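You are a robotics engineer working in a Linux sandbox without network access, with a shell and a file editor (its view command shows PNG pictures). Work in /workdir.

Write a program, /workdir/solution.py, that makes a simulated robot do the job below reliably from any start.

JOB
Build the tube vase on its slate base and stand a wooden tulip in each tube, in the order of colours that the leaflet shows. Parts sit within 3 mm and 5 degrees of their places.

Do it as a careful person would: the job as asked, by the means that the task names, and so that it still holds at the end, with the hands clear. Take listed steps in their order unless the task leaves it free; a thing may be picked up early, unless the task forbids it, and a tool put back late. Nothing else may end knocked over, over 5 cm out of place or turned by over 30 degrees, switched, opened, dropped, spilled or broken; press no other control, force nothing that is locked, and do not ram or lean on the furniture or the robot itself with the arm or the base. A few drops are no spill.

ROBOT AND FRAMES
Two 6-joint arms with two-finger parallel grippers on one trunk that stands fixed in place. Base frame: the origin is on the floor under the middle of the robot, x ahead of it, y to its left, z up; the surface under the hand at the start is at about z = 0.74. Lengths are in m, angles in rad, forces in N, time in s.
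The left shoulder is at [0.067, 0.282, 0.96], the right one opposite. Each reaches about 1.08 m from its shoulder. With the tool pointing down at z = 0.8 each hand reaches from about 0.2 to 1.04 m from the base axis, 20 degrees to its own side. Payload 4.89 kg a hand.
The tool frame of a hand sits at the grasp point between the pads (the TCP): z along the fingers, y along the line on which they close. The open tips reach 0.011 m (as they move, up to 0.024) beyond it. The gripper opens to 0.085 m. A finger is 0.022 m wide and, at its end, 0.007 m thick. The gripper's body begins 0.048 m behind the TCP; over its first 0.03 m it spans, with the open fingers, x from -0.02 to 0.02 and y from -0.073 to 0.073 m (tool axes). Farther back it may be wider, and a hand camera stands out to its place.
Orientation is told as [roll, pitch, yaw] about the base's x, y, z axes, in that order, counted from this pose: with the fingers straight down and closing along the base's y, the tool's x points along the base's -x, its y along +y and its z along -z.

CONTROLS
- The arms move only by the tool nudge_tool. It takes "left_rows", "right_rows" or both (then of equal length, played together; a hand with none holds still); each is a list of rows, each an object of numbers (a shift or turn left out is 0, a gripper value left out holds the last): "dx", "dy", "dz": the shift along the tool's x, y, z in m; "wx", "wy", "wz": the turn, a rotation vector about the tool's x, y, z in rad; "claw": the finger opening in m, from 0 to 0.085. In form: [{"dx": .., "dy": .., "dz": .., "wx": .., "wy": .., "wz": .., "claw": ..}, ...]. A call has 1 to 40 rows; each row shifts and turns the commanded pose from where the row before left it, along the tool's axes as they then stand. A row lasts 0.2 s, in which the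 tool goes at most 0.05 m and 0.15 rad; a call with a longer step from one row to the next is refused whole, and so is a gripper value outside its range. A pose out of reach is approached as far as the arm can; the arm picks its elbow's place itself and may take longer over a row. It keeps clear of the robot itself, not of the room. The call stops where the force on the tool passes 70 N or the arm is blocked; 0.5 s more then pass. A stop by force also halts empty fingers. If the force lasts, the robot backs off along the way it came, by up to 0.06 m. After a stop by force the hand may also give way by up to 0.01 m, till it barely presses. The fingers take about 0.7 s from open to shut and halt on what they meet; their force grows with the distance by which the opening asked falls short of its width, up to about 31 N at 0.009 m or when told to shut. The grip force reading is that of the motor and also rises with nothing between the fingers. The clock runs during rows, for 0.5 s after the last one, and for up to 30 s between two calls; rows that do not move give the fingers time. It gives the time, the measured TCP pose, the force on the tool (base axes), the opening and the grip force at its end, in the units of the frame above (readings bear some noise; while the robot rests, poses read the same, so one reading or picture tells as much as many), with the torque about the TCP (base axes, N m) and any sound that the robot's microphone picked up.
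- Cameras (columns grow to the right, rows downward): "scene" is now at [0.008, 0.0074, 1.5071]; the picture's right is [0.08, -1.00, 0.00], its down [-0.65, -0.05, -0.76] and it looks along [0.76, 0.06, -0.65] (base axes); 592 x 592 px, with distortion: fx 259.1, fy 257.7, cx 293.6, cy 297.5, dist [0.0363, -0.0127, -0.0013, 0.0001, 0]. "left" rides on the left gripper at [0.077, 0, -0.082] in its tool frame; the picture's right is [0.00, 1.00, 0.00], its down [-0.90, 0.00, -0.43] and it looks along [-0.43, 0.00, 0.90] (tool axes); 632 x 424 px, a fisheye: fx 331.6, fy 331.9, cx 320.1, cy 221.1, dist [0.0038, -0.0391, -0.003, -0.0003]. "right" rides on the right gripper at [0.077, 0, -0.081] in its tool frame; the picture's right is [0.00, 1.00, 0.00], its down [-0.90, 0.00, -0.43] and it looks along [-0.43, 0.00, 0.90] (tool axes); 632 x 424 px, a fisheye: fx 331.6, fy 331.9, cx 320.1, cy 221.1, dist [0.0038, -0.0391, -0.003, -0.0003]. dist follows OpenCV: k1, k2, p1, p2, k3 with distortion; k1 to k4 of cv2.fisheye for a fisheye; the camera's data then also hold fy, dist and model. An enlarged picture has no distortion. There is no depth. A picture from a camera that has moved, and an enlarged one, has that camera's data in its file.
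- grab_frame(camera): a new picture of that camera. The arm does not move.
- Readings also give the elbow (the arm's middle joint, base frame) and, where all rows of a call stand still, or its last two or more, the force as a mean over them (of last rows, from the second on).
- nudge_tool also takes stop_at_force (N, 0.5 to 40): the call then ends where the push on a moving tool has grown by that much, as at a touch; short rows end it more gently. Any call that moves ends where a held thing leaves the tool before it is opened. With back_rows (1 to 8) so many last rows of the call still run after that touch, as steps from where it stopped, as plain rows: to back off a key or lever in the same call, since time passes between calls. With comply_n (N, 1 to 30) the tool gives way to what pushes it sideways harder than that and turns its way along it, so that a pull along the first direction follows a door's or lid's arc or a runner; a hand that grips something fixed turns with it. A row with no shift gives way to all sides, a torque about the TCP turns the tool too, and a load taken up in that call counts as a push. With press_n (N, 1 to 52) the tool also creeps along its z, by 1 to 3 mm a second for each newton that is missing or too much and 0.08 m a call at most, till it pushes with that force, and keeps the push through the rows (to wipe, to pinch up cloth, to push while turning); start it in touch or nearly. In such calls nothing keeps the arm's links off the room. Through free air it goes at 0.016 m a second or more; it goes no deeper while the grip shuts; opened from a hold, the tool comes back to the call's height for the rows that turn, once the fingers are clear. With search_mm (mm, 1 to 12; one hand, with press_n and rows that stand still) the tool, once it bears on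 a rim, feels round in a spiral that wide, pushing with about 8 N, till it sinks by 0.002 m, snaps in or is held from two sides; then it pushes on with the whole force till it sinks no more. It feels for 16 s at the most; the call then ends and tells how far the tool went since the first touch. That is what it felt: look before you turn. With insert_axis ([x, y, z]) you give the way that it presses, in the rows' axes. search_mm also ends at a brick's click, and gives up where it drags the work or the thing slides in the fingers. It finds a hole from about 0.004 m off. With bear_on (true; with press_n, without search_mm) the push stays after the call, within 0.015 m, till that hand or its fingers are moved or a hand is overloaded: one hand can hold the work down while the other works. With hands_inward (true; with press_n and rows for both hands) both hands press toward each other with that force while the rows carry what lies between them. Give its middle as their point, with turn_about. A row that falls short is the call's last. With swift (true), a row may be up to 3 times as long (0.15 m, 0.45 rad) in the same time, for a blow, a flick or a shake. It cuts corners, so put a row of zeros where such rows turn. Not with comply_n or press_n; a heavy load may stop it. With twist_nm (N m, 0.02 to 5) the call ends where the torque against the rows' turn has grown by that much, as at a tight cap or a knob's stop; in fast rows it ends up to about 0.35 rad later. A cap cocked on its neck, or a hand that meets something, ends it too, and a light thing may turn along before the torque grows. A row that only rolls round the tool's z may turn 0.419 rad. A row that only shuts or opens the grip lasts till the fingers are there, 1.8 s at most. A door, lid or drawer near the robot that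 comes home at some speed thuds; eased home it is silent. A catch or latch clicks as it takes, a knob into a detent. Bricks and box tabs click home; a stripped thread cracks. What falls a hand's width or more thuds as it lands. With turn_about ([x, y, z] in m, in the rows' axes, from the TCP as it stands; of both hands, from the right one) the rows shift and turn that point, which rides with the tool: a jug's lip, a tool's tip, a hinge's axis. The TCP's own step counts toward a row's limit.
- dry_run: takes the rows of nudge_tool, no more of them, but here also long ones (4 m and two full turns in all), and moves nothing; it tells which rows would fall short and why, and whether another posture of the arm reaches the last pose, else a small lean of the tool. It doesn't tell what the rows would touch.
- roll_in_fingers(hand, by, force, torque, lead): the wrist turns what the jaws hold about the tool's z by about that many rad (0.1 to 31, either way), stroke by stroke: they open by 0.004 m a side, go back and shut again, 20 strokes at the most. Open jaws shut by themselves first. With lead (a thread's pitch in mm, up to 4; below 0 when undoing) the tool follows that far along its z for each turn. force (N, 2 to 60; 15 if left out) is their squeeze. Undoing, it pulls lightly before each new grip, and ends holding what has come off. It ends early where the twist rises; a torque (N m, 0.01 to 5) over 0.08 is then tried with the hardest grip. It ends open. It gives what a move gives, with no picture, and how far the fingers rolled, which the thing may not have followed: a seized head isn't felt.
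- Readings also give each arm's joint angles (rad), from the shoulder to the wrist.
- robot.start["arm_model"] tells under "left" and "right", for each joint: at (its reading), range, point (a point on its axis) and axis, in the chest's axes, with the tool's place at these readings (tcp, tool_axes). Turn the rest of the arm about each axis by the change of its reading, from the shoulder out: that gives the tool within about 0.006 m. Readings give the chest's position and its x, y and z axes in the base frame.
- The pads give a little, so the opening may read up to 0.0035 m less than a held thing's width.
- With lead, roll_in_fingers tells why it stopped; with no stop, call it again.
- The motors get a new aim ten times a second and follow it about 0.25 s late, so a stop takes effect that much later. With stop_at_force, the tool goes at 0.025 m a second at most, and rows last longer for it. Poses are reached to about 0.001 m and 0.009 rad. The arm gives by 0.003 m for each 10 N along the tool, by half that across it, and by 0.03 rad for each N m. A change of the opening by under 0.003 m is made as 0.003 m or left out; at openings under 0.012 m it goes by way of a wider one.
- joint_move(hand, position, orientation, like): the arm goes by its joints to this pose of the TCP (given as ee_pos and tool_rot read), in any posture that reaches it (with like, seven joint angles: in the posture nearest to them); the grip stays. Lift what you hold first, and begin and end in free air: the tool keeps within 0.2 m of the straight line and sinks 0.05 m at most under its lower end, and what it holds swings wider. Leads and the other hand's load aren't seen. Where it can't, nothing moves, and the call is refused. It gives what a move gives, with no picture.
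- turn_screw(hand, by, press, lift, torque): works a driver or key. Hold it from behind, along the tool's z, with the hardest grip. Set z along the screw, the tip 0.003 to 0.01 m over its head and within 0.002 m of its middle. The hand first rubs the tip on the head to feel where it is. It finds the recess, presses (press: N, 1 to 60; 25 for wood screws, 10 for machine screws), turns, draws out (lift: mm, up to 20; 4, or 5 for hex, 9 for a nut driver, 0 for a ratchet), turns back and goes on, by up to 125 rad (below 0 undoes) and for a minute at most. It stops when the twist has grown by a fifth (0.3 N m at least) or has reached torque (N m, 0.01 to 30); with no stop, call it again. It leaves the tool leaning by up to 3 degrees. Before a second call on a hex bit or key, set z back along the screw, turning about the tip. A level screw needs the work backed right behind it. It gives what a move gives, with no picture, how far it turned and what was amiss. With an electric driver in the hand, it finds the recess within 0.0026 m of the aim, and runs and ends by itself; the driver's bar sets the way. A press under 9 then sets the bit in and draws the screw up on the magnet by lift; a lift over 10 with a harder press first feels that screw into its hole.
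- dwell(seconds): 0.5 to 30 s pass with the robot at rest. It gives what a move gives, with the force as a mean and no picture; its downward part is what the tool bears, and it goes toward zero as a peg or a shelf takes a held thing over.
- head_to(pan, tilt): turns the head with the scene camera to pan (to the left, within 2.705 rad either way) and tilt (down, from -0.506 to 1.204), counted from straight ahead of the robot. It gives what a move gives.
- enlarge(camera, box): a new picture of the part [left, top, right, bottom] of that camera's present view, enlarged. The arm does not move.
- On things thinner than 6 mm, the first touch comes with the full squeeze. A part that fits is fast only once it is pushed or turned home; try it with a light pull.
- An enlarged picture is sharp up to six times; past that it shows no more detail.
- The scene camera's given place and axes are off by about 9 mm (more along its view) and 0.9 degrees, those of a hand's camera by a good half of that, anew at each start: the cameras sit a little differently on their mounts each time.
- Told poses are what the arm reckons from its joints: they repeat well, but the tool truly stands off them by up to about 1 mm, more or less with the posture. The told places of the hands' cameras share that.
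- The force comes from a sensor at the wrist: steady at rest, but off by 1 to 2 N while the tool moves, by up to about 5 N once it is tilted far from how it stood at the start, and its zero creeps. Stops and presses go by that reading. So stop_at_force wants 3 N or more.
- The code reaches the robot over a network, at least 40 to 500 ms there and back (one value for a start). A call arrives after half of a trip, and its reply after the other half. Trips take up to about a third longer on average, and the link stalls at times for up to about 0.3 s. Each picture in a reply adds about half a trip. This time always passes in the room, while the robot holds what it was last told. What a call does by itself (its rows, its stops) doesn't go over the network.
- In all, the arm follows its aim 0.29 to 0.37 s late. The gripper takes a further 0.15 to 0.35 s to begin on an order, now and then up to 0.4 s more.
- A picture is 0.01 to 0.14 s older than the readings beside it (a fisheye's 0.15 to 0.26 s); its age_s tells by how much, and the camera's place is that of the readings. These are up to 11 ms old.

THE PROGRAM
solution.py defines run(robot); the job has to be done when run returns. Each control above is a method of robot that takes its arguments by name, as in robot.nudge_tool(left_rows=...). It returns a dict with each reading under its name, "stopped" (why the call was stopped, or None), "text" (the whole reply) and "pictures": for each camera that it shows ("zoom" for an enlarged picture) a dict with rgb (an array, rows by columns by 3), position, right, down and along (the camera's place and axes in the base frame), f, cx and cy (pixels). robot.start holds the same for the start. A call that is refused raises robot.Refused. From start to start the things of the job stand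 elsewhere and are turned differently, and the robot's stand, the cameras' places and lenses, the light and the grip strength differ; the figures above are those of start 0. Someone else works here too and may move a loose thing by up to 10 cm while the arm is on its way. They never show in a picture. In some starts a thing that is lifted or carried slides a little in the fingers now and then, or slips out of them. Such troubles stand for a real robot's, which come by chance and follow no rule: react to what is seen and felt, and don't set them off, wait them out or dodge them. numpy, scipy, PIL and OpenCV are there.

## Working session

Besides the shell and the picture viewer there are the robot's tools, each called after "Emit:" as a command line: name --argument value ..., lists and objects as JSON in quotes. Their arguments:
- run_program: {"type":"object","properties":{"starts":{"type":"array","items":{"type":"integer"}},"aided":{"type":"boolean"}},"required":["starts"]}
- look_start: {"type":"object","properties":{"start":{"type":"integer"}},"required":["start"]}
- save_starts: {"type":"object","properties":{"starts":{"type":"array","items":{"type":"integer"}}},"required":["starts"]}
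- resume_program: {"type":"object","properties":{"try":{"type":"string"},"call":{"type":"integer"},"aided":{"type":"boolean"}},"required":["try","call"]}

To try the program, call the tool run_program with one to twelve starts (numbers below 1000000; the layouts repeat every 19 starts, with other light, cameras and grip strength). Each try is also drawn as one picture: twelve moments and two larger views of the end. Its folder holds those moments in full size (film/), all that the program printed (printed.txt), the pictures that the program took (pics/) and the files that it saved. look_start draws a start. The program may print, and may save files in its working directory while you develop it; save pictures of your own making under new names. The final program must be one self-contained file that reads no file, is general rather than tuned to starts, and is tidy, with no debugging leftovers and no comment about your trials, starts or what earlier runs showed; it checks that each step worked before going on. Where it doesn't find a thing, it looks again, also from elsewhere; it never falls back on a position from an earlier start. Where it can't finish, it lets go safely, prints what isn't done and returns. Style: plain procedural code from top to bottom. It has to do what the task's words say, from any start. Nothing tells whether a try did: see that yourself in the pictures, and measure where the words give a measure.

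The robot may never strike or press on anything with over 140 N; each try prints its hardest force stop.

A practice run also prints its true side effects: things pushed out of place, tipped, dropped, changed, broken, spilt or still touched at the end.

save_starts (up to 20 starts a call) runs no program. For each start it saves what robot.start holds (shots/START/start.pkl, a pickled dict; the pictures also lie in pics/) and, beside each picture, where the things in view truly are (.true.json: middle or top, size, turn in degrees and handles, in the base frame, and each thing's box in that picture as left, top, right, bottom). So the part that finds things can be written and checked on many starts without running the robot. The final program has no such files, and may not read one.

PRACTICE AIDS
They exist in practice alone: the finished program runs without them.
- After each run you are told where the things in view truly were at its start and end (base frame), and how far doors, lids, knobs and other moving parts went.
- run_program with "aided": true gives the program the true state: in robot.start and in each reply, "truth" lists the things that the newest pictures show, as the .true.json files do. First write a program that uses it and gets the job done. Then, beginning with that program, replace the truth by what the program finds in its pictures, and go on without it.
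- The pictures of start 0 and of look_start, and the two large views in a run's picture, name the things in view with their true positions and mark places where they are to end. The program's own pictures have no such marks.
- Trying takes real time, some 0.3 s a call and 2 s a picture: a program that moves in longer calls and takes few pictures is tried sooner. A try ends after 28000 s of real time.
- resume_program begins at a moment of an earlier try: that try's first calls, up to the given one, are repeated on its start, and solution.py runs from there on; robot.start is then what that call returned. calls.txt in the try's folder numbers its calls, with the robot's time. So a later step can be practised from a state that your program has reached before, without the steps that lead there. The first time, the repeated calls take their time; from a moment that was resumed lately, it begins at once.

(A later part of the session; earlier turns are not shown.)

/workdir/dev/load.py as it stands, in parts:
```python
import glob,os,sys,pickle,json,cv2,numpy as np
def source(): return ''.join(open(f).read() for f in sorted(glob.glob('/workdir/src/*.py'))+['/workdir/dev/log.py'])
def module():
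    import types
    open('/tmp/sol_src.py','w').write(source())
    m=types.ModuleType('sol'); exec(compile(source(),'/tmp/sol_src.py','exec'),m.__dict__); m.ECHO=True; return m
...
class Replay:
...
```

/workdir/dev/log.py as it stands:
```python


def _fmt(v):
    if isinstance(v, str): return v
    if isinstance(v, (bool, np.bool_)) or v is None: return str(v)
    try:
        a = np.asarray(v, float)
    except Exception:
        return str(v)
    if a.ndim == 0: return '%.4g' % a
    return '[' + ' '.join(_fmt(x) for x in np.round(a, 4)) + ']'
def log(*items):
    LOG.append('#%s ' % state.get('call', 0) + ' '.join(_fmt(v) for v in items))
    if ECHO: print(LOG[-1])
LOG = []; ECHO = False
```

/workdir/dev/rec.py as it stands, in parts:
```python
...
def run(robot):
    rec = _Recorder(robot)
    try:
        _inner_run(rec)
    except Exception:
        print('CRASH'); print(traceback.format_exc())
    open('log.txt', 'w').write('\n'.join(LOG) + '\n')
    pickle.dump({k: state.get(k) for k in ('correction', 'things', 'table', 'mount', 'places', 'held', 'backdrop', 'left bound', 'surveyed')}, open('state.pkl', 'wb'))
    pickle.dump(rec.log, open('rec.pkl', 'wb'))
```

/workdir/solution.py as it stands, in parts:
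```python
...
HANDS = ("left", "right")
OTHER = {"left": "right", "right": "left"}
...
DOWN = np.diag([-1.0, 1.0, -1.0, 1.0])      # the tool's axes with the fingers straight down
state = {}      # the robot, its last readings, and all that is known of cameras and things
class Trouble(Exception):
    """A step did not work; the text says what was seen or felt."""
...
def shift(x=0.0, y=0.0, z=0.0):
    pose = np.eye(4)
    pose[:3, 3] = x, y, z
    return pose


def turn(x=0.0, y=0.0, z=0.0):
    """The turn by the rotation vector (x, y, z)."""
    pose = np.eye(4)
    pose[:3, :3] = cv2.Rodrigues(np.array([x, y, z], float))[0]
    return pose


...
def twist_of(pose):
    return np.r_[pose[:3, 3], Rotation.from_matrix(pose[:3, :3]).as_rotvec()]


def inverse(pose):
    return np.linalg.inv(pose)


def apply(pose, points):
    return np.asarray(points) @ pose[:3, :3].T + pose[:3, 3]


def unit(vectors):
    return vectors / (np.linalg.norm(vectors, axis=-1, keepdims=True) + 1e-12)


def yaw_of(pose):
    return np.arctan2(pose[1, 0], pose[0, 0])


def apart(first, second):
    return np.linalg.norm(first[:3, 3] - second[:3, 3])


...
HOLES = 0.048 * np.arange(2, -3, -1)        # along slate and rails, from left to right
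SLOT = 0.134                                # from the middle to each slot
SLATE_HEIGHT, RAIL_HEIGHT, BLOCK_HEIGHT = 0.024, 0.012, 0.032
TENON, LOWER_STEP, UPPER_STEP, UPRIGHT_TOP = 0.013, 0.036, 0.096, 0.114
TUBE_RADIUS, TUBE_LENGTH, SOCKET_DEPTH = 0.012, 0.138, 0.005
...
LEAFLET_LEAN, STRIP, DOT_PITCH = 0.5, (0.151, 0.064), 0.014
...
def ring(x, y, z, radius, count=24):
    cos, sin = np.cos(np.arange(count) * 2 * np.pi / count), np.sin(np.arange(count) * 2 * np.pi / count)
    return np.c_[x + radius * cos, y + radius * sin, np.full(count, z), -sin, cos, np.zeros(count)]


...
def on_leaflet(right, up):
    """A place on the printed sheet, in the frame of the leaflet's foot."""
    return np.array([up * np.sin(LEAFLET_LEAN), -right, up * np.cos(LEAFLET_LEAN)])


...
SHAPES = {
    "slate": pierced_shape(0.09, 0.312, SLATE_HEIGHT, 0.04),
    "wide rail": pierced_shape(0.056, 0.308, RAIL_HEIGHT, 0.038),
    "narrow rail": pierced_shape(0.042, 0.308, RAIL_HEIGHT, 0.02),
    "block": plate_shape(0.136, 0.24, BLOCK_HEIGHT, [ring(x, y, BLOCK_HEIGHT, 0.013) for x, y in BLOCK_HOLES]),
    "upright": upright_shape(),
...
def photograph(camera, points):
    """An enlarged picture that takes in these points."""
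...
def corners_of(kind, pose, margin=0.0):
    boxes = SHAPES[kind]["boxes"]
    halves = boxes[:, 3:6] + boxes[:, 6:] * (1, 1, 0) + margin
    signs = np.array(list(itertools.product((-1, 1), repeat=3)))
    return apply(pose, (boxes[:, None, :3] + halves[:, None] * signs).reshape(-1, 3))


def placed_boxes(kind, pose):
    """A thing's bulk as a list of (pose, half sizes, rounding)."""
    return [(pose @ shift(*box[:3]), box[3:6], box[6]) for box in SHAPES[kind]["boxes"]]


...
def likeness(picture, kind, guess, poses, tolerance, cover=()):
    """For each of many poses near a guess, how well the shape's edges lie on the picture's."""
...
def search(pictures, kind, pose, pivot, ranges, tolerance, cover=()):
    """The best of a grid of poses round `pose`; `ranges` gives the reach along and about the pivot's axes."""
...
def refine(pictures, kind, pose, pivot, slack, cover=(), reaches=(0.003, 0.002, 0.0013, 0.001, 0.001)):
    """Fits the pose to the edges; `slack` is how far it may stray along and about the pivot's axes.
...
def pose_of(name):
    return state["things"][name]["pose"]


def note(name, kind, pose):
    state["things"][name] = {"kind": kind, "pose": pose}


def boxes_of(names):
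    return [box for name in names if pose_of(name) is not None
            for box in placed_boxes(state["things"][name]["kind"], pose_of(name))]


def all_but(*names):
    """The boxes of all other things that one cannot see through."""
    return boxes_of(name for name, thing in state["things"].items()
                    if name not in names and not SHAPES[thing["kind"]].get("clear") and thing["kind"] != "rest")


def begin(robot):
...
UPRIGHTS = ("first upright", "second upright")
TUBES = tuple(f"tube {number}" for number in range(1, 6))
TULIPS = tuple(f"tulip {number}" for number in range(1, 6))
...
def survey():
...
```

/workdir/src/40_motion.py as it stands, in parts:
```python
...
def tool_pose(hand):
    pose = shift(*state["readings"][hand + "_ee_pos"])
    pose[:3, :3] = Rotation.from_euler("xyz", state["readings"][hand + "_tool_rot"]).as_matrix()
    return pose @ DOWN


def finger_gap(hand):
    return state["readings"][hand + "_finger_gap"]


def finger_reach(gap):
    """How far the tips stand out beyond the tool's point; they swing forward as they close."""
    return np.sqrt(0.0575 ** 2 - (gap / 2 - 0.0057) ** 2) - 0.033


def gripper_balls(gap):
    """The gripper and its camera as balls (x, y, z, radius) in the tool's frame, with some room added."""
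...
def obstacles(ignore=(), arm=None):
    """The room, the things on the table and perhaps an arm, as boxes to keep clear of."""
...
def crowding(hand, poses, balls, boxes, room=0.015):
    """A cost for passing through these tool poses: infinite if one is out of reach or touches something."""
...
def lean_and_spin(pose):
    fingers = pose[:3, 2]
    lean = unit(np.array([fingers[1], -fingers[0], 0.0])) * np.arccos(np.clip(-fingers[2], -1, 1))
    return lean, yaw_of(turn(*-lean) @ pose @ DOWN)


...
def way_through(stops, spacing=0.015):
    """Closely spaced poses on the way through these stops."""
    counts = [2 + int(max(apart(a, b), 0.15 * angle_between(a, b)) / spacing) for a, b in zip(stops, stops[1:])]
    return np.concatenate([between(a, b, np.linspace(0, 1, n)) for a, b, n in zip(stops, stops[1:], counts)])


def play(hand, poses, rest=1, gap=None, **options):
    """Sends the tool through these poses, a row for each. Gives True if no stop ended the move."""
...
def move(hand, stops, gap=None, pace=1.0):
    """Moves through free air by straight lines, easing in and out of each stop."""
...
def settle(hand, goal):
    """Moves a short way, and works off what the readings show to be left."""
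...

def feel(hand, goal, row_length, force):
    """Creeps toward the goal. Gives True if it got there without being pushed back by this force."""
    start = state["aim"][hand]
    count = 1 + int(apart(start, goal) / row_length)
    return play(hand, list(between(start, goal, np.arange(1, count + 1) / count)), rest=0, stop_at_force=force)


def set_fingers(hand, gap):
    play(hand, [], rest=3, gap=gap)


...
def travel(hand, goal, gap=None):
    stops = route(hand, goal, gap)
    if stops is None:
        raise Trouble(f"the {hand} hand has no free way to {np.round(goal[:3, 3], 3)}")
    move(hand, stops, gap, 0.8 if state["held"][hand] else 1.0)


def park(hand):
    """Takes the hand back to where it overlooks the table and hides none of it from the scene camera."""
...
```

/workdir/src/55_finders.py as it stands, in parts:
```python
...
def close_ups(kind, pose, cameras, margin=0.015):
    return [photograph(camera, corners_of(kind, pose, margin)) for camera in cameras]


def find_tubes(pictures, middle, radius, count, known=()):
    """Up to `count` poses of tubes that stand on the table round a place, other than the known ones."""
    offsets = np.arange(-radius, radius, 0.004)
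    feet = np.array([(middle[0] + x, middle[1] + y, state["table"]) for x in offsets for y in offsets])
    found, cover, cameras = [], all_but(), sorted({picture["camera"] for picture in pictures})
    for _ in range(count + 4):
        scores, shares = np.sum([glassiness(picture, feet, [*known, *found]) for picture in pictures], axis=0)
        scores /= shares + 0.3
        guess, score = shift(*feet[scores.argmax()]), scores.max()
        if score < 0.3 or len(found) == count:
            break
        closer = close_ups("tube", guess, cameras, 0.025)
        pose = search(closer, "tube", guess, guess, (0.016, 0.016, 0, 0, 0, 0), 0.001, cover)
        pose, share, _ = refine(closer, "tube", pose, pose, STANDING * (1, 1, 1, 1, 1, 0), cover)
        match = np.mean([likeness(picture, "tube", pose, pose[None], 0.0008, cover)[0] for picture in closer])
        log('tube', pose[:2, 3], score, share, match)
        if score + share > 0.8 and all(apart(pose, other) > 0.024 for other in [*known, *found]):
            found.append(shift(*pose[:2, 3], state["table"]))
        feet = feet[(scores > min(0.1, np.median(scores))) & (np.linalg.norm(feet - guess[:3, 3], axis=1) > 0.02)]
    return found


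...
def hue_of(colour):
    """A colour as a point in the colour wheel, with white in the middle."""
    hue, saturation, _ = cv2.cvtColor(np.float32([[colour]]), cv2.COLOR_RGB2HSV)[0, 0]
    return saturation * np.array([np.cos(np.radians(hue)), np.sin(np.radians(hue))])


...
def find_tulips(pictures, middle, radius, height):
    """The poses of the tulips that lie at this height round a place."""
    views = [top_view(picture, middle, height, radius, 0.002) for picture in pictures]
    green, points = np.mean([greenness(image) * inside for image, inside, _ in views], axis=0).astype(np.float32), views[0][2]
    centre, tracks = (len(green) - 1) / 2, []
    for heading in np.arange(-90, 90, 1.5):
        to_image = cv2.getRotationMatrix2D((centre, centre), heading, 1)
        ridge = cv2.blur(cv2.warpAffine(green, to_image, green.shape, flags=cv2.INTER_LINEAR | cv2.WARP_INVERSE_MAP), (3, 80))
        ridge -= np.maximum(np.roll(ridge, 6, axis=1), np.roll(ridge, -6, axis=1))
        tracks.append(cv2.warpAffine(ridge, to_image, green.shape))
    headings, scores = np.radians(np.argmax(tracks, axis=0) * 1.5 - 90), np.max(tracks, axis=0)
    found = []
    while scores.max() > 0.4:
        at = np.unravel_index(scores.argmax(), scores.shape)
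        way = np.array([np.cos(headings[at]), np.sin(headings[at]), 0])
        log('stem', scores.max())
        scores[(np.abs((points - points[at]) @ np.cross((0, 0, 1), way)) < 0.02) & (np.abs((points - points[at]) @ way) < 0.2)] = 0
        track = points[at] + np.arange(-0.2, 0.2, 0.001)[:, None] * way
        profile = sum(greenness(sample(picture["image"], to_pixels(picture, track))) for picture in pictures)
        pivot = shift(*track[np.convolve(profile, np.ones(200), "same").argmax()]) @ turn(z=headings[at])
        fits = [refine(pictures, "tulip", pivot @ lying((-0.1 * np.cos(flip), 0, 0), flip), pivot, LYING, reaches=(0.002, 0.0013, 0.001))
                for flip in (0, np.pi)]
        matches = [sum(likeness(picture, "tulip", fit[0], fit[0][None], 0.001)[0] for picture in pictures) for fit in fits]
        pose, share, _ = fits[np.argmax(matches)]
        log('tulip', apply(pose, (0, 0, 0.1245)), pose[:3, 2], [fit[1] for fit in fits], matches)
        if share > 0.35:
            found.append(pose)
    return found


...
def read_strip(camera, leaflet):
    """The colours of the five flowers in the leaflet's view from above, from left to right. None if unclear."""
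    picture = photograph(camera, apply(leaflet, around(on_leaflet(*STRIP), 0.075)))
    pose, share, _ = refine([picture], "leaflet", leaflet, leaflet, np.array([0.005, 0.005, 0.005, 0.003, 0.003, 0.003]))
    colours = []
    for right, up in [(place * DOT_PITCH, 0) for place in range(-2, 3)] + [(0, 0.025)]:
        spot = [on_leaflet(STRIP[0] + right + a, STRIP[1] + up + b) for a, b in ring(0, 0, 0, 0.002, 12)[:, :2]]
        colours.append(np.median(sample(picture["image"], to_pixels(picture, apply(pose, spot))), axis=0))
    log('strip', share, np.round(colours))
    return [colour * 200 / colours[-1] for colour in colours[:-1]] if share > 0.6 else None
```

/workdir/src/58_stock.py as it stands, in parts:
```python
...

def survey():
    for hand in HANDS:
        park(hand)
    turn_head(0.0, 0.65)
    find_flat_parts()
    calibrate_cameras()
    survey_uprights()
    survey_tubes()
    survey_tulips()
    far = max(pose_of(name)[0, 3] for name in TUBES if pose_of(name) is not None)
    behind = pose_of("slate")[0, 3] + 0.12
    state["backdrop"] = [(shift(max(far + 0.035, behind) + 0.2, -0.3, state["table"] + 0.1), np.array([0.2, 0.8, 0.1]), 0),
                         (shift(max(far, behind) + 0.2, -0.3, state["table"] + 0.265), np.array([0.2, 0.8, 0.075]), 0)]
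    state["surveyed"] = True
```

```bash
cd /workdir; for s in 21 30 32; do echo == $s; cat runs/007_start$s/log.txt; done
```

```text
== 21
#35 calibration 54 54 0.7392 [[0.0034 -0.0004 0.0001 0.0002 -0.0004 0.0041] [-0.0003 0.004 -0.0078 -0.0036 0.0012 0.001]]
#37 upright [0.7228 -0.2485 0.7722] [-0.0023 -0.0024 0.0487] 0.919
#39 upright [0.7261 -0.3284 0.7722] [-0.0009 -0 0.0446] 0.8904
#45 tube [0.9253 -0.0502] 0.8928 0.7688 0.2108
#48 tube [0.6539 -0.3089] 0.827 0.8225 0.1932
#51 tube [0.5827 -0.2779] 0.7574 0.7418 0.1702
#54 tube [0.8352 -0.1941] 0.6857 0.8009 0.1602
#57 tube [0.8801 -0.2467] 0.558 0.7474 0.1273
#59 stem 0.987
#59 tulip [0.7224 0.3674 0.7677] [0.9999 0.0121 -0.0001] [0.7897 0.7583] [0.3817 0.2378]
#59 stem 0.9865
#59 tulip [0.7233 0.3171 0.7685] [0.9999 0.0118 0.0005] [0.7913 0.7561] [0.4414 0.3044]
#59 stem 0.9797
#59 tulip [0.7241 0.2171 0.7691] [0.9999 0.0135 -0.0005] [0.7997 0.4474] [0.5576 0.3431]
#59 stem 0.9763
#59 tulip [0.7235 0.4177 0.7672] [0.9999 0.0142 0.0006] [0.7078 0.7292] [0.4749 0.3816]
#59 stem 0.9762
#59 tulip [0.7235 0.2672 0.7688] [0.9999 0.0153 -0.0005] [0.7955 0.799] [0.5309 0.3779]
#60 leaflet [0.8879 0.2162 0.7481] [-0.0097 0.0076 -0.047] 0.4457
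#61 strip 0.9983 [[124 20 21] [180 130 31] [48 21 64] [194 186 167] [169 55 23] [203 200 192]]
#61 colours [[77 18 2] [66 6 5] [123 87 8] [116 40 125] [121 116 104]] [1 2 3 4 0] [0.3659 0.3156 0.2154 0.4159 0.2653]
== 30
#35 calibration 51 51 0.7401 [[0.0012 0.0003 -0.0139 0.0022 0.0017 0.0018] [-0.0017 0.0025 -0.007 -0.0177 -0.0032 -0]]
#37 upright [0.731 -0.2552 0.7732] [-0.0011 0.0013 0.0006] 0.8676
#39 upright [0.7306 -0.3353 0.7735] [-0.001 0.0001 0.0003] 0.8662
#45 tube [0.629 -0.3298] 0.7752 0.7118 0.1391
#48 tube [0.9681 -0.1724] 0.7549 0.7431 0.1721
#51 tube [0.6182 -0.2706] 0.7406 0.7494 0.1674
#54 tube [0.8995 -0.1513] 0.5293 0.6704 0.1529
#57 tube [0.8085 -0.1801] 0.5129 0.6564 0.1736
#59 stem 0.9715
#59 tulip [0.7466 0.2216 0.769] [0.999 0.0456 -0.0017] [0.8038 0.7567] [0.5473 0.3962]
#59 stem 0.9634
#59 tulip [0.7445 0.2716 0.7689] [0.999 0.0454 -0.001] [0.7664 0.7286] [0.485 0.3602]
#59 stem 0.9514
#59 tulip [0.742 0.3713 0.7687] [0.999 0.0457 -0.0006] [0.8003 0.8085] [0.5025 0.3809]
#59 stem 0.9456
#59 tulip [0.7401 0.4212 0.7689] [0.9989 0.046 0.0001] [0.7692 0.7363] [0.5116 0.4045]
#59 stem 0.9418
#59 tulip [0.7437 0.3214 0.7687] [0.9991 0.0434 -0.0008] [0.571 0.6255] [0.3725 0.2902]
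#60 leaflet [0.8919 0.2254 0.7488] [-0.0103 0.0007 0.0017] 0.5889
#61 strip 0.9995 [[122 20 19] [169 124 29] [50 22 59] [188 181 158] [169 59 25] [192 188 175]]
#61 colours [[117 81 6] [119 115 93] [228 149 46] [152 55 142] [183 19 15]] [4 0 3 1 2] [0.2159 0.2659 0.3656 0.4155 0.316]
== 32
#35 calibration 51 51 0.7394 [[-0.0021 -0.0037 0.0024 -0.0034 -0.0002 0.003] [-0.0053 -0.0015 -0.0112 -0.0001 0.0045 0.0015]]
#37 upright [0.7753 -0.163 0.7716] [0.0009 0.0018 0.0009] 0.9372
#39 upright [0.7748 -0.243 0.7715] [0.0009 0.0022 -0.0007] 0.9224
#45 tube [0.9855 -0.0273] 0.8549 0.6979 0.2016
#48 tube [0.7019 -0.2849] 0.7834 0.8065 0.196
#51 tube [0.6923 -0.1696] 0.7535 0.7405 0.1687
#54 tube [0.6125 -0.1736] 0.552 0.6711 0.1365
#57 tube [0.9149 -0.2315] 0.5474 0.7457 0.1513
#59 stem 0.9706
#59 tulip [0.7821 0.3108 0.7689] [1 -0.0031 -0.001] [0.8043 0.7603] [0.4584 0.2987]
#59 stem 0.9677
#59 tulip [0.782 0.3608 0.7687] [1 -0.0046 -0.0002] [0.7514 0.7564] [0.4587 0.3275]
#59 stem 0.9651
#59 tulip [0.7823 0.4111 0.7684] [1 -0.0036 -0.0004] [0.7961 0.7362] [0.4156 0.3173]
#59 stem 0.9617
#59 tulip [0.7828 0.4613 0.7681] [1 -0.0036 -0.0002] [0.8127 0.752] [0.3987 0.3136]
#59 stem 0.9616
#59 tulip [0.7835 0.5117 0.7676] [1 -0.0022 0.0006] [0.7043 0.5858] [0.2944 0.1502]
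#60 leaflet [0.9679 0.312 0.7478] [-0.0085 -0.0093 0.0318] 0.4952
#61 strip 0.9992 [[168 34 32] [218 170 42] [72 36 85] [228 219 196] [204 73 33] [232 226 210]]
#61 colours [[160 116 13] [151 142 120] [86 9 7] [106 27 4] [25 6 30]] [2 0 4 1 3] [0.3112 0.3614 0.4115 0.4617 0.5119]
```

```bash
cd /workdir; python - <<'EOF'
s=open('src/55_finders.py').read()
s=s.replace('''    """A colour as a point in the colour wheel, with white in the middle."""
    hue, saturation, _ = cv2.cvtColor(np.float32([[colour]]), cv2.COLOR_RGB2HSV)[0, 0]''','''    """A colour as a point in the colour wheel, with the camera's flattening of bright tones undone."""
    hue, saturation, _ = cv2.cvtColor(np.float32([[colour / (262 - colour)]]), cv2.COLOR_RGB2HSV)[0, 0]''')
s=s.replace('''    for right, up in [(place * DOT_PITCH, 0) for place in range(-2, 3)] + [(0, 0.025)]:
        spot = [on_leaflet(STRIP[0] + right + a, STRIP[1] + up + b) for a, b in ring(0, 0, 0, 0.002, 12)[:, :2]]''','''    for place in range(-2, 3):
        spot = [on_leaflet(STRIP[0] + place * DOT_PITCH + a, STRIP[1] + b) for a, b in ring(0, 0, 0, 0.002, 12)[:, :2]]''')
s=s.replace("return [colour * 200 / colours[-1] for colour in colours[:-1]] if share > 0.6 else None","return colours if share > 0.6 else None")
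s=s.replace('''        match = np.mean([likeness(picture, "tube", pose, pose[None], 0.0008, cover)[0] for picture in closer])
        log('tube', pose[:2, 3], score, share, match)
        if score + share > 0.8 and''','''        log('tube', pose[:2, 3], score, share)
        if share > 0.5 and''')
s=s.replace("        log('stem', scores.max())\n","")
open('src/55_finders.py','w').write(s)
EOF
cat > src/60_plan.py <<'EOF'
# ---------------------------------------------------------------------------------------------
# Choosing the hand and the grip
# ---------------------------------------------------------------------------------------------

CLEAR = 0.03        # a part is lifted, and the fingers come down on it, straight over this height
HOVER = 0.012       # how far over its opening a part is lined up

# For each kind of part: its width between the fingers, how wide they open for it, in how many
# turns about its z it is the same, and the heights over its seat at which it enters an opening.
WIDTH = {"upright": 0.012, "wide rail": 0.056, "narrow rail": 0.042, "tube": 0.024, "tulip": 0.008}
OPENING = {"upright": 0.03, "wide rail": 0.07, "narrow rail": 0.056, "tube": 0.04, "tulip": 0.034}
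TURNS = {"upright": 2, "wide rail": 2, "narrow rail": 2, "tube": 24, "tulip": 24}
ENTRIES = {"upright": (TENON,), "wide rail": (UPRIGHT_TOP - LOWER_STEP, UPPER_STEP - LOWER_STEP),
           "narrow rail": (UPRIGHT_TOP - UPPER_STEP,), "tulip": (TUBE_LENGTH - 0.002,),
           "tube": tuple(step + SOCKET_DEPTH for step in (UPPER_STEP + RAIL_HEIGHT, LOWER_STEP + RAIL_HEIGHT, 0.0))}


def kind_of(name):
    return state["things"][name]["kind"]


def grip(kind, lean, low, depth, along=0.0):
    """The tool's pose in a part's frame: the pads reach down to `low`, and `depth` past the part's middle."""
    middle = shift(along, 0, low + depth * np.cos(lean) + 0.011 * abs(np.sin(lean)))
    return middle @ turn(y=-lean) @ DOWN @ shift(z=depth - finger_reach(WIDTH[kind]))


def grips_of(kind):
    """The grips that suit a kind of part, each with a price."""
    if kind == "upright":
        return [(grip(kind, lean, 0.078, 0.014), 0.3 * abs(lean - 0.5)) for lean in (-0.3, 0.0, 0.25, 0.5, 0.7, 0.9, 1.1)]
    if kind == "tube":
        return [(grip(kind, lean, TUBE_LENGTH - 0.02, 0.009), 0.5 * abs(lean - 0.7)) for lean in (0.0, 0.3, 0.5, 0.7, 0.9, 1.1)]
    if kind == "tulip":
        return [(grip(kind, lean, 0.146, 0.009), 0.5 * abs(lean - 1.2)) for lean in (0.9, 1.05, 1.2, 1.35, 1.5)]
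    return [(turn(z=np.pi / 2) @ grip(kind, lean, 0.002, 0.005, along), abs(lean - 0.1) + 12 * abs(along))
            for lean in (-0.4, -0.2, 0.0, 0.2, 0.4, 0.6) for along in (0.0, -0.024, 0.024, -0.05, 0.05)]


def raised(pose, height):
    return shift(z=height) @ pose


def way_out(hand, tool, opening, boxes, rise):
    """The cost and the end of the best way for empty fingers from a grip: up by `rise`, then up or back."""
    balls, best = gripper_balls(opening), (np.inf, None)
    if crowding(hand, [tool], balls, boxes) < np.inf:
        for share in (0.0, 0.5, 1.0):
            end = shift(*0.08 * unit(np.array([0, 0, 1 - share]) - share * tool[:3, 2])) @ raised(tool, rise)
            cost = crowding(hand, way_through([tool, raised(tool, rise), end], 0.025), balls, boxes) + 0.1 * abs(share - 0.5)
            best = min(best, (cost, end), key=lambda way: way[0])
    return best


def awkwardness(hand, tool):
    """A small price for a wrist that is turned away from the way the arm comes."""
    outward = tool[:2, 3] - state["shoulder"][hand][:2]
    return 0.08 * (lean_and_spin(tool)[1] - np.arctan2(outward[1], outward[0])) ** 2


def best_pick(hand, name, held_at, boxes):
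    """The cost, the grip in the part's frame and the stand-off pose for taking a part by one of its like grips."""
    kind, options = kind_of(name), [(np.inf, None, None)]
    for step in range(TURNS[kind]):
        turned = turn(z=2 * np.pi * step / TURNS[kind]) @ held_at
        tool = pose_of(name) @ turned
        if tool[2, 2] < -0.3:
            cost, stand_off = way_out(hand, tool, OPENING[kind], boxes, CLEAR)
            options.append((cost + awkwardness(hand, tool) + 2 * tool[2, 1] ** 2, turned, stand_off))
    return min(options, key=lambda option: option[0])


def best_place(hand, name, held_at, seat, boxes):
    """The cost, the turn of the part about its z and the way out, for setting it on its seat by this grip."""
    kind, options = kind_of(name), [(np.inf, None, None)]
    for step in range(TURNS[kind]):
        spin = turn(z=2 * np.pi * step / TURNS[kind])
        tool = seat @ spin @ held_at
        cost = crowding(hand, way_through([tool, raised(tool, ENTRIES[kind][0] + HOVER)], 0.025), gripper_balls(WIDTH[kind]), boxes)
        if cost < np.inf:
            leaving, stand_off = way_out(hand, tool, WIDTH[kind] + 0.012, boxes, 0.0 if kind == "tulip" else CLEAR)
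            options.append((cost + leaving / 2 + awkwardness(hand, tool), spin, stand_off))
    return min(options, key=lambda option: option[0])


def best_plan(names, seat):
    """The part of these, the hand, the grip and the stand-off pose that bring it to its seat with the most room."""
    best, least = None, np.inf
    for hand, (held_at, price) in itertools.product(HANDS, grips_of(kind_of(names[0]))):
        if price < least:
            price += best_place(hand, names[0], held_at, seat, obstacles(names[:1] if len(names) == 1 else ()))[0]
        for name in names:
            if price < least:
                cost, turned, stand_off = best_pick(hand, name, held_at, obstacles([name]))
                if price + cost < least:
                    best, least = (name, hand, turned, stand_off), price + cost
    log('plan', least, best and best[:2], best and lean_and_spin(pose_of(best[0]) @ best[2]))
    return best

EOF
cat > src/70_handle.py <<'EOF'
# ---------------------------------------------------------------------------------------------
# Taking a part and fitting it
# ---------------------------------------------------------------------------------------------

def seat_of(place):
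    return pose_of("slate") @ place


def set_slate(pose):
    """Notes where the slate is, and with it all that has been built on it."""
    note("slate", "slate", pose)
    for name, place in state["places"].items():
        note(name, kind_of(name), pose @ place)
    built = [(kind_of(name), place) for name, place in state["places"].items() if kind_of(name) not in ("tube", "tulip")]
    built.append(("slate", np.eye(4)))
    SHAPES["vase"] = {
        "edges": np.vstack([np.c_[apply(place, SHAPES[kind]["edges"][:, :3]), SHAPES[kind]["edges"][:, 3:] @ place[:3, :3].T]
                            for kind, place in built]),
        "boxes": np.vstack([SHAPES[kind]["boxes"] + np.r_[place[:3, 3], 0, 0, 0, 0] for kind, place in built])}


def level_frame(pose, height):
    """A level frame at this height along a part's z, with its x along the part if that lies."""
    lies = abs(pose[2, 2]) < 0.5
    return shift(*apply(pose, (0, 0, height))) @ turn(z=np.arctan2(pose[1, 2], pose[0, 2]) if lies else yaw_of(pose))


def spot(hand, name, reach):
    """Looks at a part from where the hand is. True if it is within `reach` of where it was thought to be."""
    kind, guess, cover = kind_of(name), pose_of(name), all_but(name)
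    pictures = close_ups(kind, guess, [hand], reach + 0.005)
    pivot = level_frame(guess, 0.1 if kind == "tulip" else 0.0)
    turning = 0.0 if kind == "tube" else 1.0
    pose = search(pictures, kind, guess, pivot, (reach, reach, 0, 0, 0, turning * 4 * reach), 0.001, cover)
    pose, share, _ = refine(pictures, kind, pose, pivot, np.array([0.005, 0.005, 0.0001, 0.0002, 0.0002, 0.05 * turning]), cover)
    log('spot', name, twist_of(inverse(pivot) @ pose @ inverse(guess) @ pivot) * 1000, share, truth_error(kind, pose))
    if share > 0.4:
        note(name, kind, pose)
    return share > 0.4


def check_grip(hand, name):
    gap, width = finger_gap(hand), WIDTH[kind_of(name)]
    if not width - 0.0045 < gap < width + 0.003:
        raise Trouble(f"the fingers are {1000 * gap:.0f} mm apart, and the {name} is {1000 * width:.0f} mm across")


def pick(name, hand, held_at, stand_off):
    kind = kind_of(name)
    park(OTHER[hand])
    travel(hand, stand_off, OPENING[kind])
    if not spot(hand, name, 0.012):
        raise Trouble(f"the {name} is no longer where it was")
    settle(hand, raised(pose_of(name) @ held_at, CLEAR))
    if not spot(hand, name, 0.004):
        raise Trouble(f"the {name} is no longer where it was")
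    tool = pose_of(name) @ held_at
    settle(hand, raised(tool, CLEAR))
    if not feel(hand, [raised(tool, height) for height in (0.025, 0.02, 0.015, 0.011, 0.008, 0.005, 0.003, 0.0015, 0.0)], 6):
        log('stopped', (tool_pose(hand) - tool)[:3, 3])
        if apart(tool_pose(hand), tool) > 0.003:
            raise Trouble(f"the fingers met something on their way down to the {name}")
    set_fingers(hand, 0.0)
    log('gap', finger_gap(hand), state["readings"][hand + "_grip_force"], state["readings"][hand + "_wrist_force"])
    check_grip(hand, name)
    hold = inverse(tool_pose(hand)) @ pose_of(name)
    state["held"][hand] = (name, hold)
    note(name, kind, None)
    measure_hold(hand, True)  # dev
    move(hand, [raised(state["aim"][hand], CLEAR)], pace=0.4)
    check_grip(hand, name)


def measure_hold(hand, dry=False):
    """Looks at how the part now lies in the fingers."""
    name, hold = state["held"][hand]
    kind, tool = kind_of(name), tool_pose(hand)
    pictures = close_ups(kind, tool @ hold, [hand], 0.012)
    pivot = tool @ shift(z=finger_reach(WIDTH[kind]) - 0.01)
    pose, share, _ = refine(pictures, kind, tool @ hold, pivot, np.array([0.002, 0.001, 0.002, 0.003, 0.02, 0.003]))
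    log('hold', name, twist_of(inverse(pivot) @ pose @ inverse(tool @ hold) @ pivot) * 1000, share, truth_error(kind, tool @ hold), truth_error(kind, pose))


def measure_vase(hand, seat):
    guess = pose_of("slate")
    cover = boxes_of(name for name, thing in state["things"].items() if name not in state["places"] and thing["kind"] in ("upright", "block"))
    if state["held"][hand] and kind_of(state["held"][hand][0]) != "tube":
        cover += placed_boxes(kind_of(state["held"][hand][0]), tool_pose(hand) @ state["held"][hand][1])
    pictures = close_ups("vase", guess, [hand])
    pivot = shift(*seat[:2, 3], guess[2, 3]) @ turn(z=yaw_of(guess))
    pose = search(pictures, "vase", guess, pivot, (0.006, 0.006, 0, 0, 0, 0.02), 0.001, cover)
    pose, share, _ = refine(pictures, "vase", pose, pivot, np.array([0.005, 0.005, 0.0001, 0.0002, 0.0002, 0.02]), cover)
    log('vase', twist_of(inverse(pivot) @ pose @ inverse(guess) @ pivot) * 1000, share, truth_error("slate", pose))
    if share > 0.35:
        set_slate(pose)
    return share > 0.35


def lower(hand, tool, kind):
    """Lowers a part toward its seat, slowly where it enters an opening. Gives the height that is left."""
    height, heights = tool_pose(hand)[2, 3] - tool[2, 3], []
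    while height > -0.004:
        near = min(abs(height - 0.001 - entry) for entry in (*ENTRIES[kind], 0.0))
        height -= np.clip(near - 0.003, 0.001, 0.005)
        heights.append(height)
    feel(hand, [raised(tool, height) for height in heights], 6)
    log('lowered', (tool_pose(hand) - tool)[:3, 3] * 1000, state["readings"][hand + "_wrist_force"], state["readings"]["stopped"])
    return tool_pose(hand)[2, 3] - tool[2, 3]


def fit(hand, place):
    name, hold = state["held"][hand]
    kind = kind_of(name)
    cost, spin, stand_off = best_place(hand, name, inverse(hold), seat_of(place), obstacles())
    if spin is None:
        raise Trouble(f"the {name} cannot be brought to its place as it is held")
    height = ENTRIES[kind][0] + HOVER
    hover = raised(seat_of(place) @ spin @ inverse(hold), height)
    log('place', cost, lean_and_spin(hover))
    if kind not in ("upright", "tube"):
        hover = shift(*pose_of("slate")[:3, 0] * -0.09) @ hover
    travel(hand, hover)
    measure_vase(hand, seat_of(place))
    measure_hold(hand)
    tool = seat_of(place) @ spin @ inverse(state["held"][hand][1])
    settle(hand, raised(tool, height))
    photograph("scene", corners_of(kind, raised(seat_of(place), height), 0.03))  # dev
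    photograph(OTHER[hand], corners_of(kind, raised(seat_of(place), height), 0.03))  # dev
    left = lower(hand, tool, kind)
    measure_hold(hand)  # dev
    if left > 0.003:
        raise Trouble(f"the {name} sticks {1000 * left:.0f} mm over its seat")
    set_fingers(hand, WIDTH[kind] + 0.012)
    state["held"][hand] = None
    state["places"][name] = place
    set_slate(pose_of("slate"))
    move(hand, [raised(state["aim"][hand], 0.0 if kind == "tulip" else CLEAR), stand_off], pace=0.6)
    photograph("scene", corners_of(kind, seat_of(place), 0.03))  # dev
    log('placed', name, truth_error(kind, seat_of(place)))

EOF
cat > src/80_run.py <<'EOF'
def steps():
    """The leaflet's steps: the parts that may go to each place, and that place in the slate's frame."""
    top = SLATE_HEIGHT
    return ([(UPRIGHTS, shift(0, y, top)) for y in (SLOT, -SLOT)]
            + [(("wide rail",), shift(z=top + LOWER_STEP)), (("narrow rail",), shift(z=top + UPPER_STEP))]
            + [(TUBES, shift(0, y, top - SOCKET_DEPTH)) for y in HOLES]
            + [((name,), shift(0, y, top - SOCKET_DEPTH + 0.002)) for name, y in zip(TULIPS[::-1], HOLES[::-1])])


def run(robot):
    begin(robot)
    survey()
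    set_slate(pose_of("slate"))
    for names, place in steps():
        name, hand, held_at, stand_off = best_plan([name for name in names if name not in state["places"]], seat_of(place))
        pick(name, hand, held_at, stand_off)
        fit(hand, place)
    for hand in HANDS:
        park(hand)
EOF
python - <<'EOF'
s=open('/workdir/src/40_motion.py').read()
a=s.index('def feel'); b=s.index('def set_fingers')
s=s[:a]+'''def feel(hand, poses, force):
    """Creeps through these poses. Gives True if it got to the last without being pushed back by this force."""
    return play(hand, poses, rest=0, stop_at_force=force)


'''+s[b:]
open('/workdir/src/40_motion.py','w').write(s)
s=open('/workdir/dev/log.py').read()
s+='''
_TN = {'slate': ('slate base', 0.012), 'upright': ('oak upright', 0.0505), 'wide rail': ('wide rail', 0.006), 'narrow rail': ('narrow rail', 0.006), 'tube': ('glass tube', 0.069), 'tulip': ('wooden tulip', 0.1245)}
def truth_error(kind, pose):
    n, h = _TN[kind]; c = apply(pose, (0, 0, h))
    ts = [t for t in state.get('truth') or [] if t['name'] == n]
    if not ts: return 'T?'
    t = min(ts, key=lambda t: np.linalg.norm(c - t['centre']))
    e = (c - t['centre']) * 1000
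    return 'E(%.1f %.1f %.1f tilt %s)' % (*e, t['tilt'])
'''
open('/workdir/dev/log.py','w').write(s)
s=open('/workdir/dev/log.py').read()
s=s.replace("    except Exception:\n        return str(v)","    except Exception:\n        return '(' + ' '.join(_fmt(x) for x in v) + ')' if isinstance(v, (tuple, list)) else str(v)")
open('/workdir/dev/log.py','w').write(s)
EOF
cat > dev/build.sh <<'EOF'
cd /workdir; cat src/*.py dev/log.py dev/rec.py > solution.py; python -c "import ast;ast.parse(open('/workdir/solution.py').read())"
EOF
sh dev/build.sh
cat > dev/t10.py <<'EOF'
from load import *
import time
m=module()
for run in sys.argv[1:]:
    print('==',run)
    rp=Replay(run); m.begin(rp); m.state.update(pickle.load(open(f'/workdir/runs/{run}/state.pkl','rb')))
    m.set_slate(m.pose_of('slate'))
    for names,place in m.steps():
        t0=time.time()
        p=m.best_plan([n for n in names if n not in m.state['places']],m.seat_of(place))
        if p is None: print('NONE',names); n=[n for n in names if n not in m.state['places']][0]
        else:
            n=p[0]; c=m.best_place(p[1],n,p[2],m.seat_of(place),m.obstacles([n])); print('      place',round(c[0],2),m._fmt(m.lean_and_spin(m.seat_of(place)@c[1]@p[2])),round(time.time()-t0,1))
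        m.state['places'][n]=place; m.set_slate(m.pose_of('slate'))
EOF
cd dev; python t10.py 007_start21 007_start32
```

```text
== 007_start21
#0 plan 0.04012 (second upright right) ([0.0215 -0.4996 0] 0.04482)
      place 0.04 ([-0.0159 -0.4997 0] -0.03182) 0.1
#0 plan 0.04426 (first upright right) ([0.0223 -0.5019 0] 0.04935)
      place 0.01 ([-0.0159 -0.4997 0] -0.03182) 0.1
#0 plan 0.4903 (wide rail left) ([0 -0 0] -1.404)
      place 0.09 ([0 -0 0] -1.603) 0.3
#0 plan 0.663 (narrow rail left) ([-0.2 -0.0042 0] -1.55)
      place 0.09 ([-0.1999 0.0064 0] -1.603) 0.6
#0 plan 0.3068 (tube 4 right) ([0.1812 -0.6761 0] 0.2618)
      place 0.31 ([0.479 -0.5105 0] 0.7536) 1.8
#0 plan 0.3167 (tube 5 right) ([0.1812 -0.6761 0] 0.2618)
      place 0.32 ([0.5948 -0.3691 0] 1.015) 1.5
#0 plan 0.3358 (tube 2 right) ([-0.1812 -0.6761 0] -0.2618)
      place 0.32 ([0.479 -0.5105 0] 0.7536) 1.5
#0 plan 0.3836 (tube 3 left) ([-0.6062 -0.35 0] -1.047)
      place 0.38 ([-0.0223 -0.6996 0] -0.03182) 1.4
#0 plan inf None None
NONE ('tube 1', 'tube 2', 'tube 3', 'tube 4', 'tube 5')
#0 plan 0.4336 (tulip 5 left) ([-0.0027 0.2209 0] 0.01212)
      place 0.11 ([-0.3907 -1.292 0] -0.2936) 0.7
#0 plan 0.4841 (tulip 4 left) ([-0.0034 0.2213 0] 0.0153)
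      place 0.37 ([-0.3907 -1.292 0] -0.2936) 0.5
#0 plan 0.8682 (tulip 3 left) ([0.2543 0.2264 0] 0.04351)
      place 0.37 ([-0.3907 -1.292 0] -0.2936) 0.5
#0 plan 1.297 (tulip 2 left) ([-0.2605 0.2203 0] -0.01561)
      place 0.37 ([-0.3907 -1.292 0] -0.2936) 0.5
#0 plan 0.4817 (tulip 1 left) ([-0.0026 0.2203 0] 0.01179)
      place 0.37 ([-0.3907 -1.292 0] -0.2936) 0.5
== 007_start32
#0 plan 0.04282 (first upright left) ([0.0013 -0.4982 0] 0.0006383)
      place 0.0 ([0.0065 -0.5 0] 0.01309) 0.0
#0 plan 0.02026 (second upright right) ([0.0005 -0.4978 0] -0.0009367)
      place 0.02 ([0.0065 -0.5 0] 0.01309) 0.1
#0 plan 0.6357 (wide rail left) ([0 -0 0] -1.49)
      place 0.2 ([0 -0 0] -1.558) 0.3
#0 plan 0.6043 (narrow rail left) ([-0.1984 -0.0251 0] -1.445)
      place 0.14 ([-0.2 -0.0026 0] -1.558) 0.3
#0 plan 0.3436 (tube 3 left) ([-0.495 -0.495 0] -0.7854)
      place 0.34 ([-0.4885 -0.5014 0] -0.7723) 1.5
#0 plan 0.3176 (tube 5 right) ([0.1812 -0.6761 0] 0.2618)
      place 0.32 ([0.6107 -0.342 0] 1.06) 1.3
#0 plan 0.3199 (tube 2 right) ([0.1812 -0.6761 0] 0.2618)
      place 0.32 ([0.5014 -0.4885 0] 0.7985) 1.2
#0 plan 0.336 (tube 4 right) ([0 -0.7 0] 0)
      place 0.32 ([0.5014 -0.4885 0] 0.7985) 0.9
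#0 plan inf None None
NONE ('tube 1', 'tube 2', 'tube 3', 'tube 4', 'tube 5')
#0 plan 0.2299 (tulip 5 left) ([0.0008 0.221 0] -0.003569)
      place 0.11 ([-0.3323 -1.308 0] -0.2487) 0.6
#0 plan 0.4809 (tulip 4 left) ([0.001 0.221 0] -0.004567)
      place 0.37 ([-0.3323 -1.308 0] -0.2487) 0.4
#0 plan 0.8464 (tulip 3 left) ([0.258 0.2222 0] 0.02707)
      place 0.37 ([-0.3323 -1.308 0] -0.2487) 0.4
#0 plan 0.8891 (tulip 2 left) ([-0.2568 0.2251 0] -0.03216)
      place 0.37 ([-0.3323 -1.308 0] -0.2487) 0.4
#0 plan 0.485 (tulip 1 left) ([0.0008 0.2212 0] -0.003624)
      place 0.37 ([-0.3323 -1.308 0] -0.2487) 0.4
```

```bash
cd /workdir; python - <<'EOF'
s=open('src/58_stock.py').read()
a=s.index('    far = max('); b=s.index('    state["surveyed"] = True')
s=s[:a]+'''    set_backdrop()
'''+s[b:]
s=s.replace('def survey():','''def set_backdrop():
    """Keeps the arms out of the space behind the farthest part, where other things stand and overhang."""
    far = max([pose_of(name)[0, 3] for name in TUBES if pose_of(name) is not None] + [pose_of("slate")[0, 3] + 0.12])
    state["backdrop"] = [(shift(far + room + 0.2, -0.3, state["table"] + height), np.array([0.2, 0.8, half]), 0)
                         for room, height, half in ((0.04, 0.12, 0.12), (0.01, 0.285, 0.045))]


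def survey():''')
open('src/58_stock.py','w').write(s)
s=open('dev/t10.py').read()
s=s.replace("m.set_slate(m.pose_of('slate'))\n    for","m.set_slate(m.pose_of('slate')); m.set_backdrop()\n    for")
open('dev/t10.py','w').write(s)
EOF
cd dev; python t10.py 007_start21 007_start32 | grep -A1 -E "tube|NONE" | head -40
```

```text
#0 plan 0.3068 (tube 4 right) ([0.1812 -0.6761 0] 0.2618)
      place 0.31 ([0.479 -0.5105 0] 0.7536) 1.7
#0 plan 0.3167 (tube 5 right) ([0.1812 -0.6761 0] 0.2618)
      place 0.32 ([0.5948 -0.3691 0] 1.015) 1.5
#0 plan 0.3358 (tube 2 right) ([-0.1812 -0.6761 0] -0.2618)
      place 0.32 ([0.479 -0.5105 0] 0.7536) 1.5
#0 plan 0.3836 (tube 3 left) ([-0.6062 -0.35 0] -1.047)
      place 0.38 ([-0.0223 -0.6996 0] -0.03182) 1.3
#0 plan 0.5212 (tube 1 right) ([0.1294 -0.483 0] 0.2618)
      place 0.34 ([0.4248 -0.2637 0] 1.015) 1.1
--
#0 plan 0.3436 (tube 3 left) ([-0.495 -0.495 0] -0.7854)
      place 0.34 ([-0.4885 -0.5014 0] -0.7723) 1.6
#0 plan 0.3176 (tube 5 right) ([0.1812 -0.6761 0] 0.2618)
      place 0.32 ([0.6107 -0.342 0] 1.06) 1.3
#0 plan 0.3199 (tube 2 right) ([0.1812 -0.6761 0] 0.2618)
      place 0.32 ([0.5014 -0.4885 0] 0.7985) 1.3
#0 plan 0.336 (tube 4 right) ([0 -0.7 0] 0)
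      place 0.32 ([0.5014 -0.4885 0] 0.7985) 0.9
#0 plan 0.4669 (tube 1 right) ([0.35 -0.6062 0] 0.5236)
      place 0.33 ([0.6107 -0.342 0] 1.06) 0.7
```

```bash
cd /workdir; sh dev/build.sh
```

```text
(no output)
```

Emit:
run_program --starts '[0,21]' --aided true

```text
start 0: the program ran to its end; ended at 176 s after 113 calls; force stops 0; side effects: vase upright0 is still touched; picture: runs/008_start0/film.png
truly, at the start (base frame, m): slate base middle [0.812, -0.001, 0.752], turned -85.0 degrees; oak upright middle [0.733, -0.255, 0.822], turned -90.0 degrees; oak upright middle [0.733, -0.335, 0.822], turned -90.0 degrees; wide rail middle [0.582, -0.011, 0.746], turned -79.0 degrees; narrow rail middle [0.69, -0.01, 0.746], turned -91.0 degrees; glass tube middle [0.928, -0.416, 0.809], turned 147.0 degrees; wooden tulip middle [0.706, 0.317, 0.77], turned -89.0 degrees; glass tube middle [0.567, -0.292, 0.809], turned -15.0 degrees; wooden tulip middle [0.708, 0.217, 0.77], turned -89.0 degrees; glass tube middle [0.964, -0.171, 0.809], turned 4.0 degrees; wooden tulip middle [0.704, 0.417, 0.77], turned -89.0 degrees; glass tube middle [1.011, -0.11, 0.809], turned 21.0 degrees; wooden tulip middle [0.707, 0.267, 0.77], turned -89.0 degrees; glass tube middle [0.909, -0.313, 0.809], turned 136.0 degrees; wooden tulip middle [0.705, 0.367, 0.77], turned -89.0 degrees; tulip rest middle [0.704, 0.318, 0.756], turned -89.0 degrees
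truly, at the end (base frame, m): slate base middle [0.812, -0.001, 0.752], turned -85.0 degrees; oak upright middle [0.825, -0.134, 0.826], turned -85.0 degrees; oak upright middle [0.799, 0.132, 0.814], turned -84.0 degrees; wide rail middle [0.582, -0.011, 0.746], turned -79.0 degrees; narrow rail middle [0.69, -0.01, 0.746], turned -91.0 degrees; glass tube middle [0.928, -0.416, 0.809], turned 147.0 degrees; wooden tulip middle [0.706, 0.317, 0.77], turned -89.0 degrees; glass tube middle [0.567, -0.292, 0.809], turned -15.0 degrees; wooden tulip middle [0.708, 0.217, 0.77], turned -89.0 degrees; glass tube middle [0.964, -0.171, 0.809], turned 4.0 degrees; wooden tulip middle [0.704, 0.417, 0.77], turned -89.0 degrees; glass tube middle [1.011, -0.11, 0.809], turned 21.0 degrees; wooden tulip middle [0.707, 0.267, 0.77], turned -89.0 degrees; glass tube middle [0.909, -0.313, 0.809], turned 136.0 degrees; wooden tulip middle [0.705, 0.367, 0.77], turned -89.0 degrees; tube block middle [0.765, -0.315, 0.756], turned -90.0 degrees
CRASH
Traceback (most recent call last):
  File "solution.py", line 1357, in run
    _inner_run(rec)
    ~~~~~~~~~~^^^^^
  File "solution.py", line 1303, in run
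    fit(hand, place)
    ~~~^^^^^^^^^^^^^
  File "solution.py", line 1278, in fit
    raise Trouble(f"the {name} sticks {1000 * left:.0f} mm over its seat")
<run_path>.Trouble: the first upright sticks 12 mm over its seat

start 21: the program ran to its end; ended at 202 s after 114 calls; force stops 0; side effects: vase upright0 is still touched; picture: runs/008_start21/film.png
truly, at the start (base frame, m): slate base middle [0.773, 0.011, 0.752], turned -92.0 degrees; oak upright middle [0.723, -0.248, 0.822], turned -87.0 degrees; oak upright middle [0.726, -0.328, 0.822], turned -87.0 degrees; wide rail middle [0.567, -0.069, 0.746], turned -80.0 degrees; narrow rail middle [0.668, -0.002, 0.746], turned -89.0 degrees; glass tube middle [0.653, -0.309, 0.809], turned -15.0 degrees; wooden tulip middle [0.723, 0.316, 0.77], turned -89.0 degrees; glass tube middle [0.925, -0.05, 0.809], turned 76.0 degrees; wooden tulip middle [0.725, 0.216, 0.77], turned -89.0 degrees; glass tube middle [0.835, -0.194, 0.809], turned -58.0 degrees; wooden tulip middle [0.722, 0.416, 0.77], turned -89.0 degrees; glass tube middle [0.582, -0.278, 0.809], turned 120.0 degrees; wooden tulip middle [0.724, 0.266, 0.77], turned -89.0 degrees; glass tube middle [0.879, -0.247, 0.809], turned -127.0 degrees; wooden tulip middle [0.723, 0.366, 0.77], turned -89.0 degrees; tulip rest middle [0.721, 0.317, 0.756], turned -89.0 degrees
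truly, at the end (base frame, m): slate base middle [0.773, 0.011, 0.752], turned -92.0 degrees; oak upright middle [0.769, -0.122, 0.826], turned -92.0 degrees; oak upright middle [0.778, 0.145, 0.814], turned -92.0 degrees; wide rail middle [0.567, -0.069, 0.746], turned -80.0 degrees; narrow rail middle [0.668, -0.002, 0.746], turned -89.0 degrees; glass tube middle [0.653, -0.309, 0.809], turned -15.0 degrees; wooden tulip middle [0.723, 0.316, 0.77], turned -89.0 degrees; glass tube middle [0.925, -0.05, 0.809], turned 76.0 degrees; wooden tulip middle [0.725, 0.216, 0.77], turned -89.0 degrees; glass tube middle [0.835, -0.194, 0.809], turned -58.0 degrees; wooden tulip middle [0.722, 0.416, 0.77], turned -89.0 degrees; glass tube middle [0.582, -0.278, 0.809], turned 120.0 degrees; wooden tulip middle [0.724, 0.266, 0.77], turned -89.0 degrees; glass tube middle [0.879, -0.247, 0.809], turned -127.0 degrees; wooden tulip middle [0.723, 0.366, 0.77], turned -89.0 degrees; tube block middle [0.757, -0.307, 0.756], turned -87.0 degrees
CRASH
Traceback (most recent call last):
  File "solution.py", line 1357, in run
    _inner_run(rec)
    ~~~~~~~~~~^^^^^
  File "solution.py", line 1303, in run
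    fit(hand, place)
    ~~~^^^^^^^^^^^^^
  File "solution.py", line 1278, in fit
    raise Trouble(f"the {name} sticks {1000 * left:.0f} mm over its seat")
<run_path>.Trouble: the first upright sticks 12 mm over its seat
```

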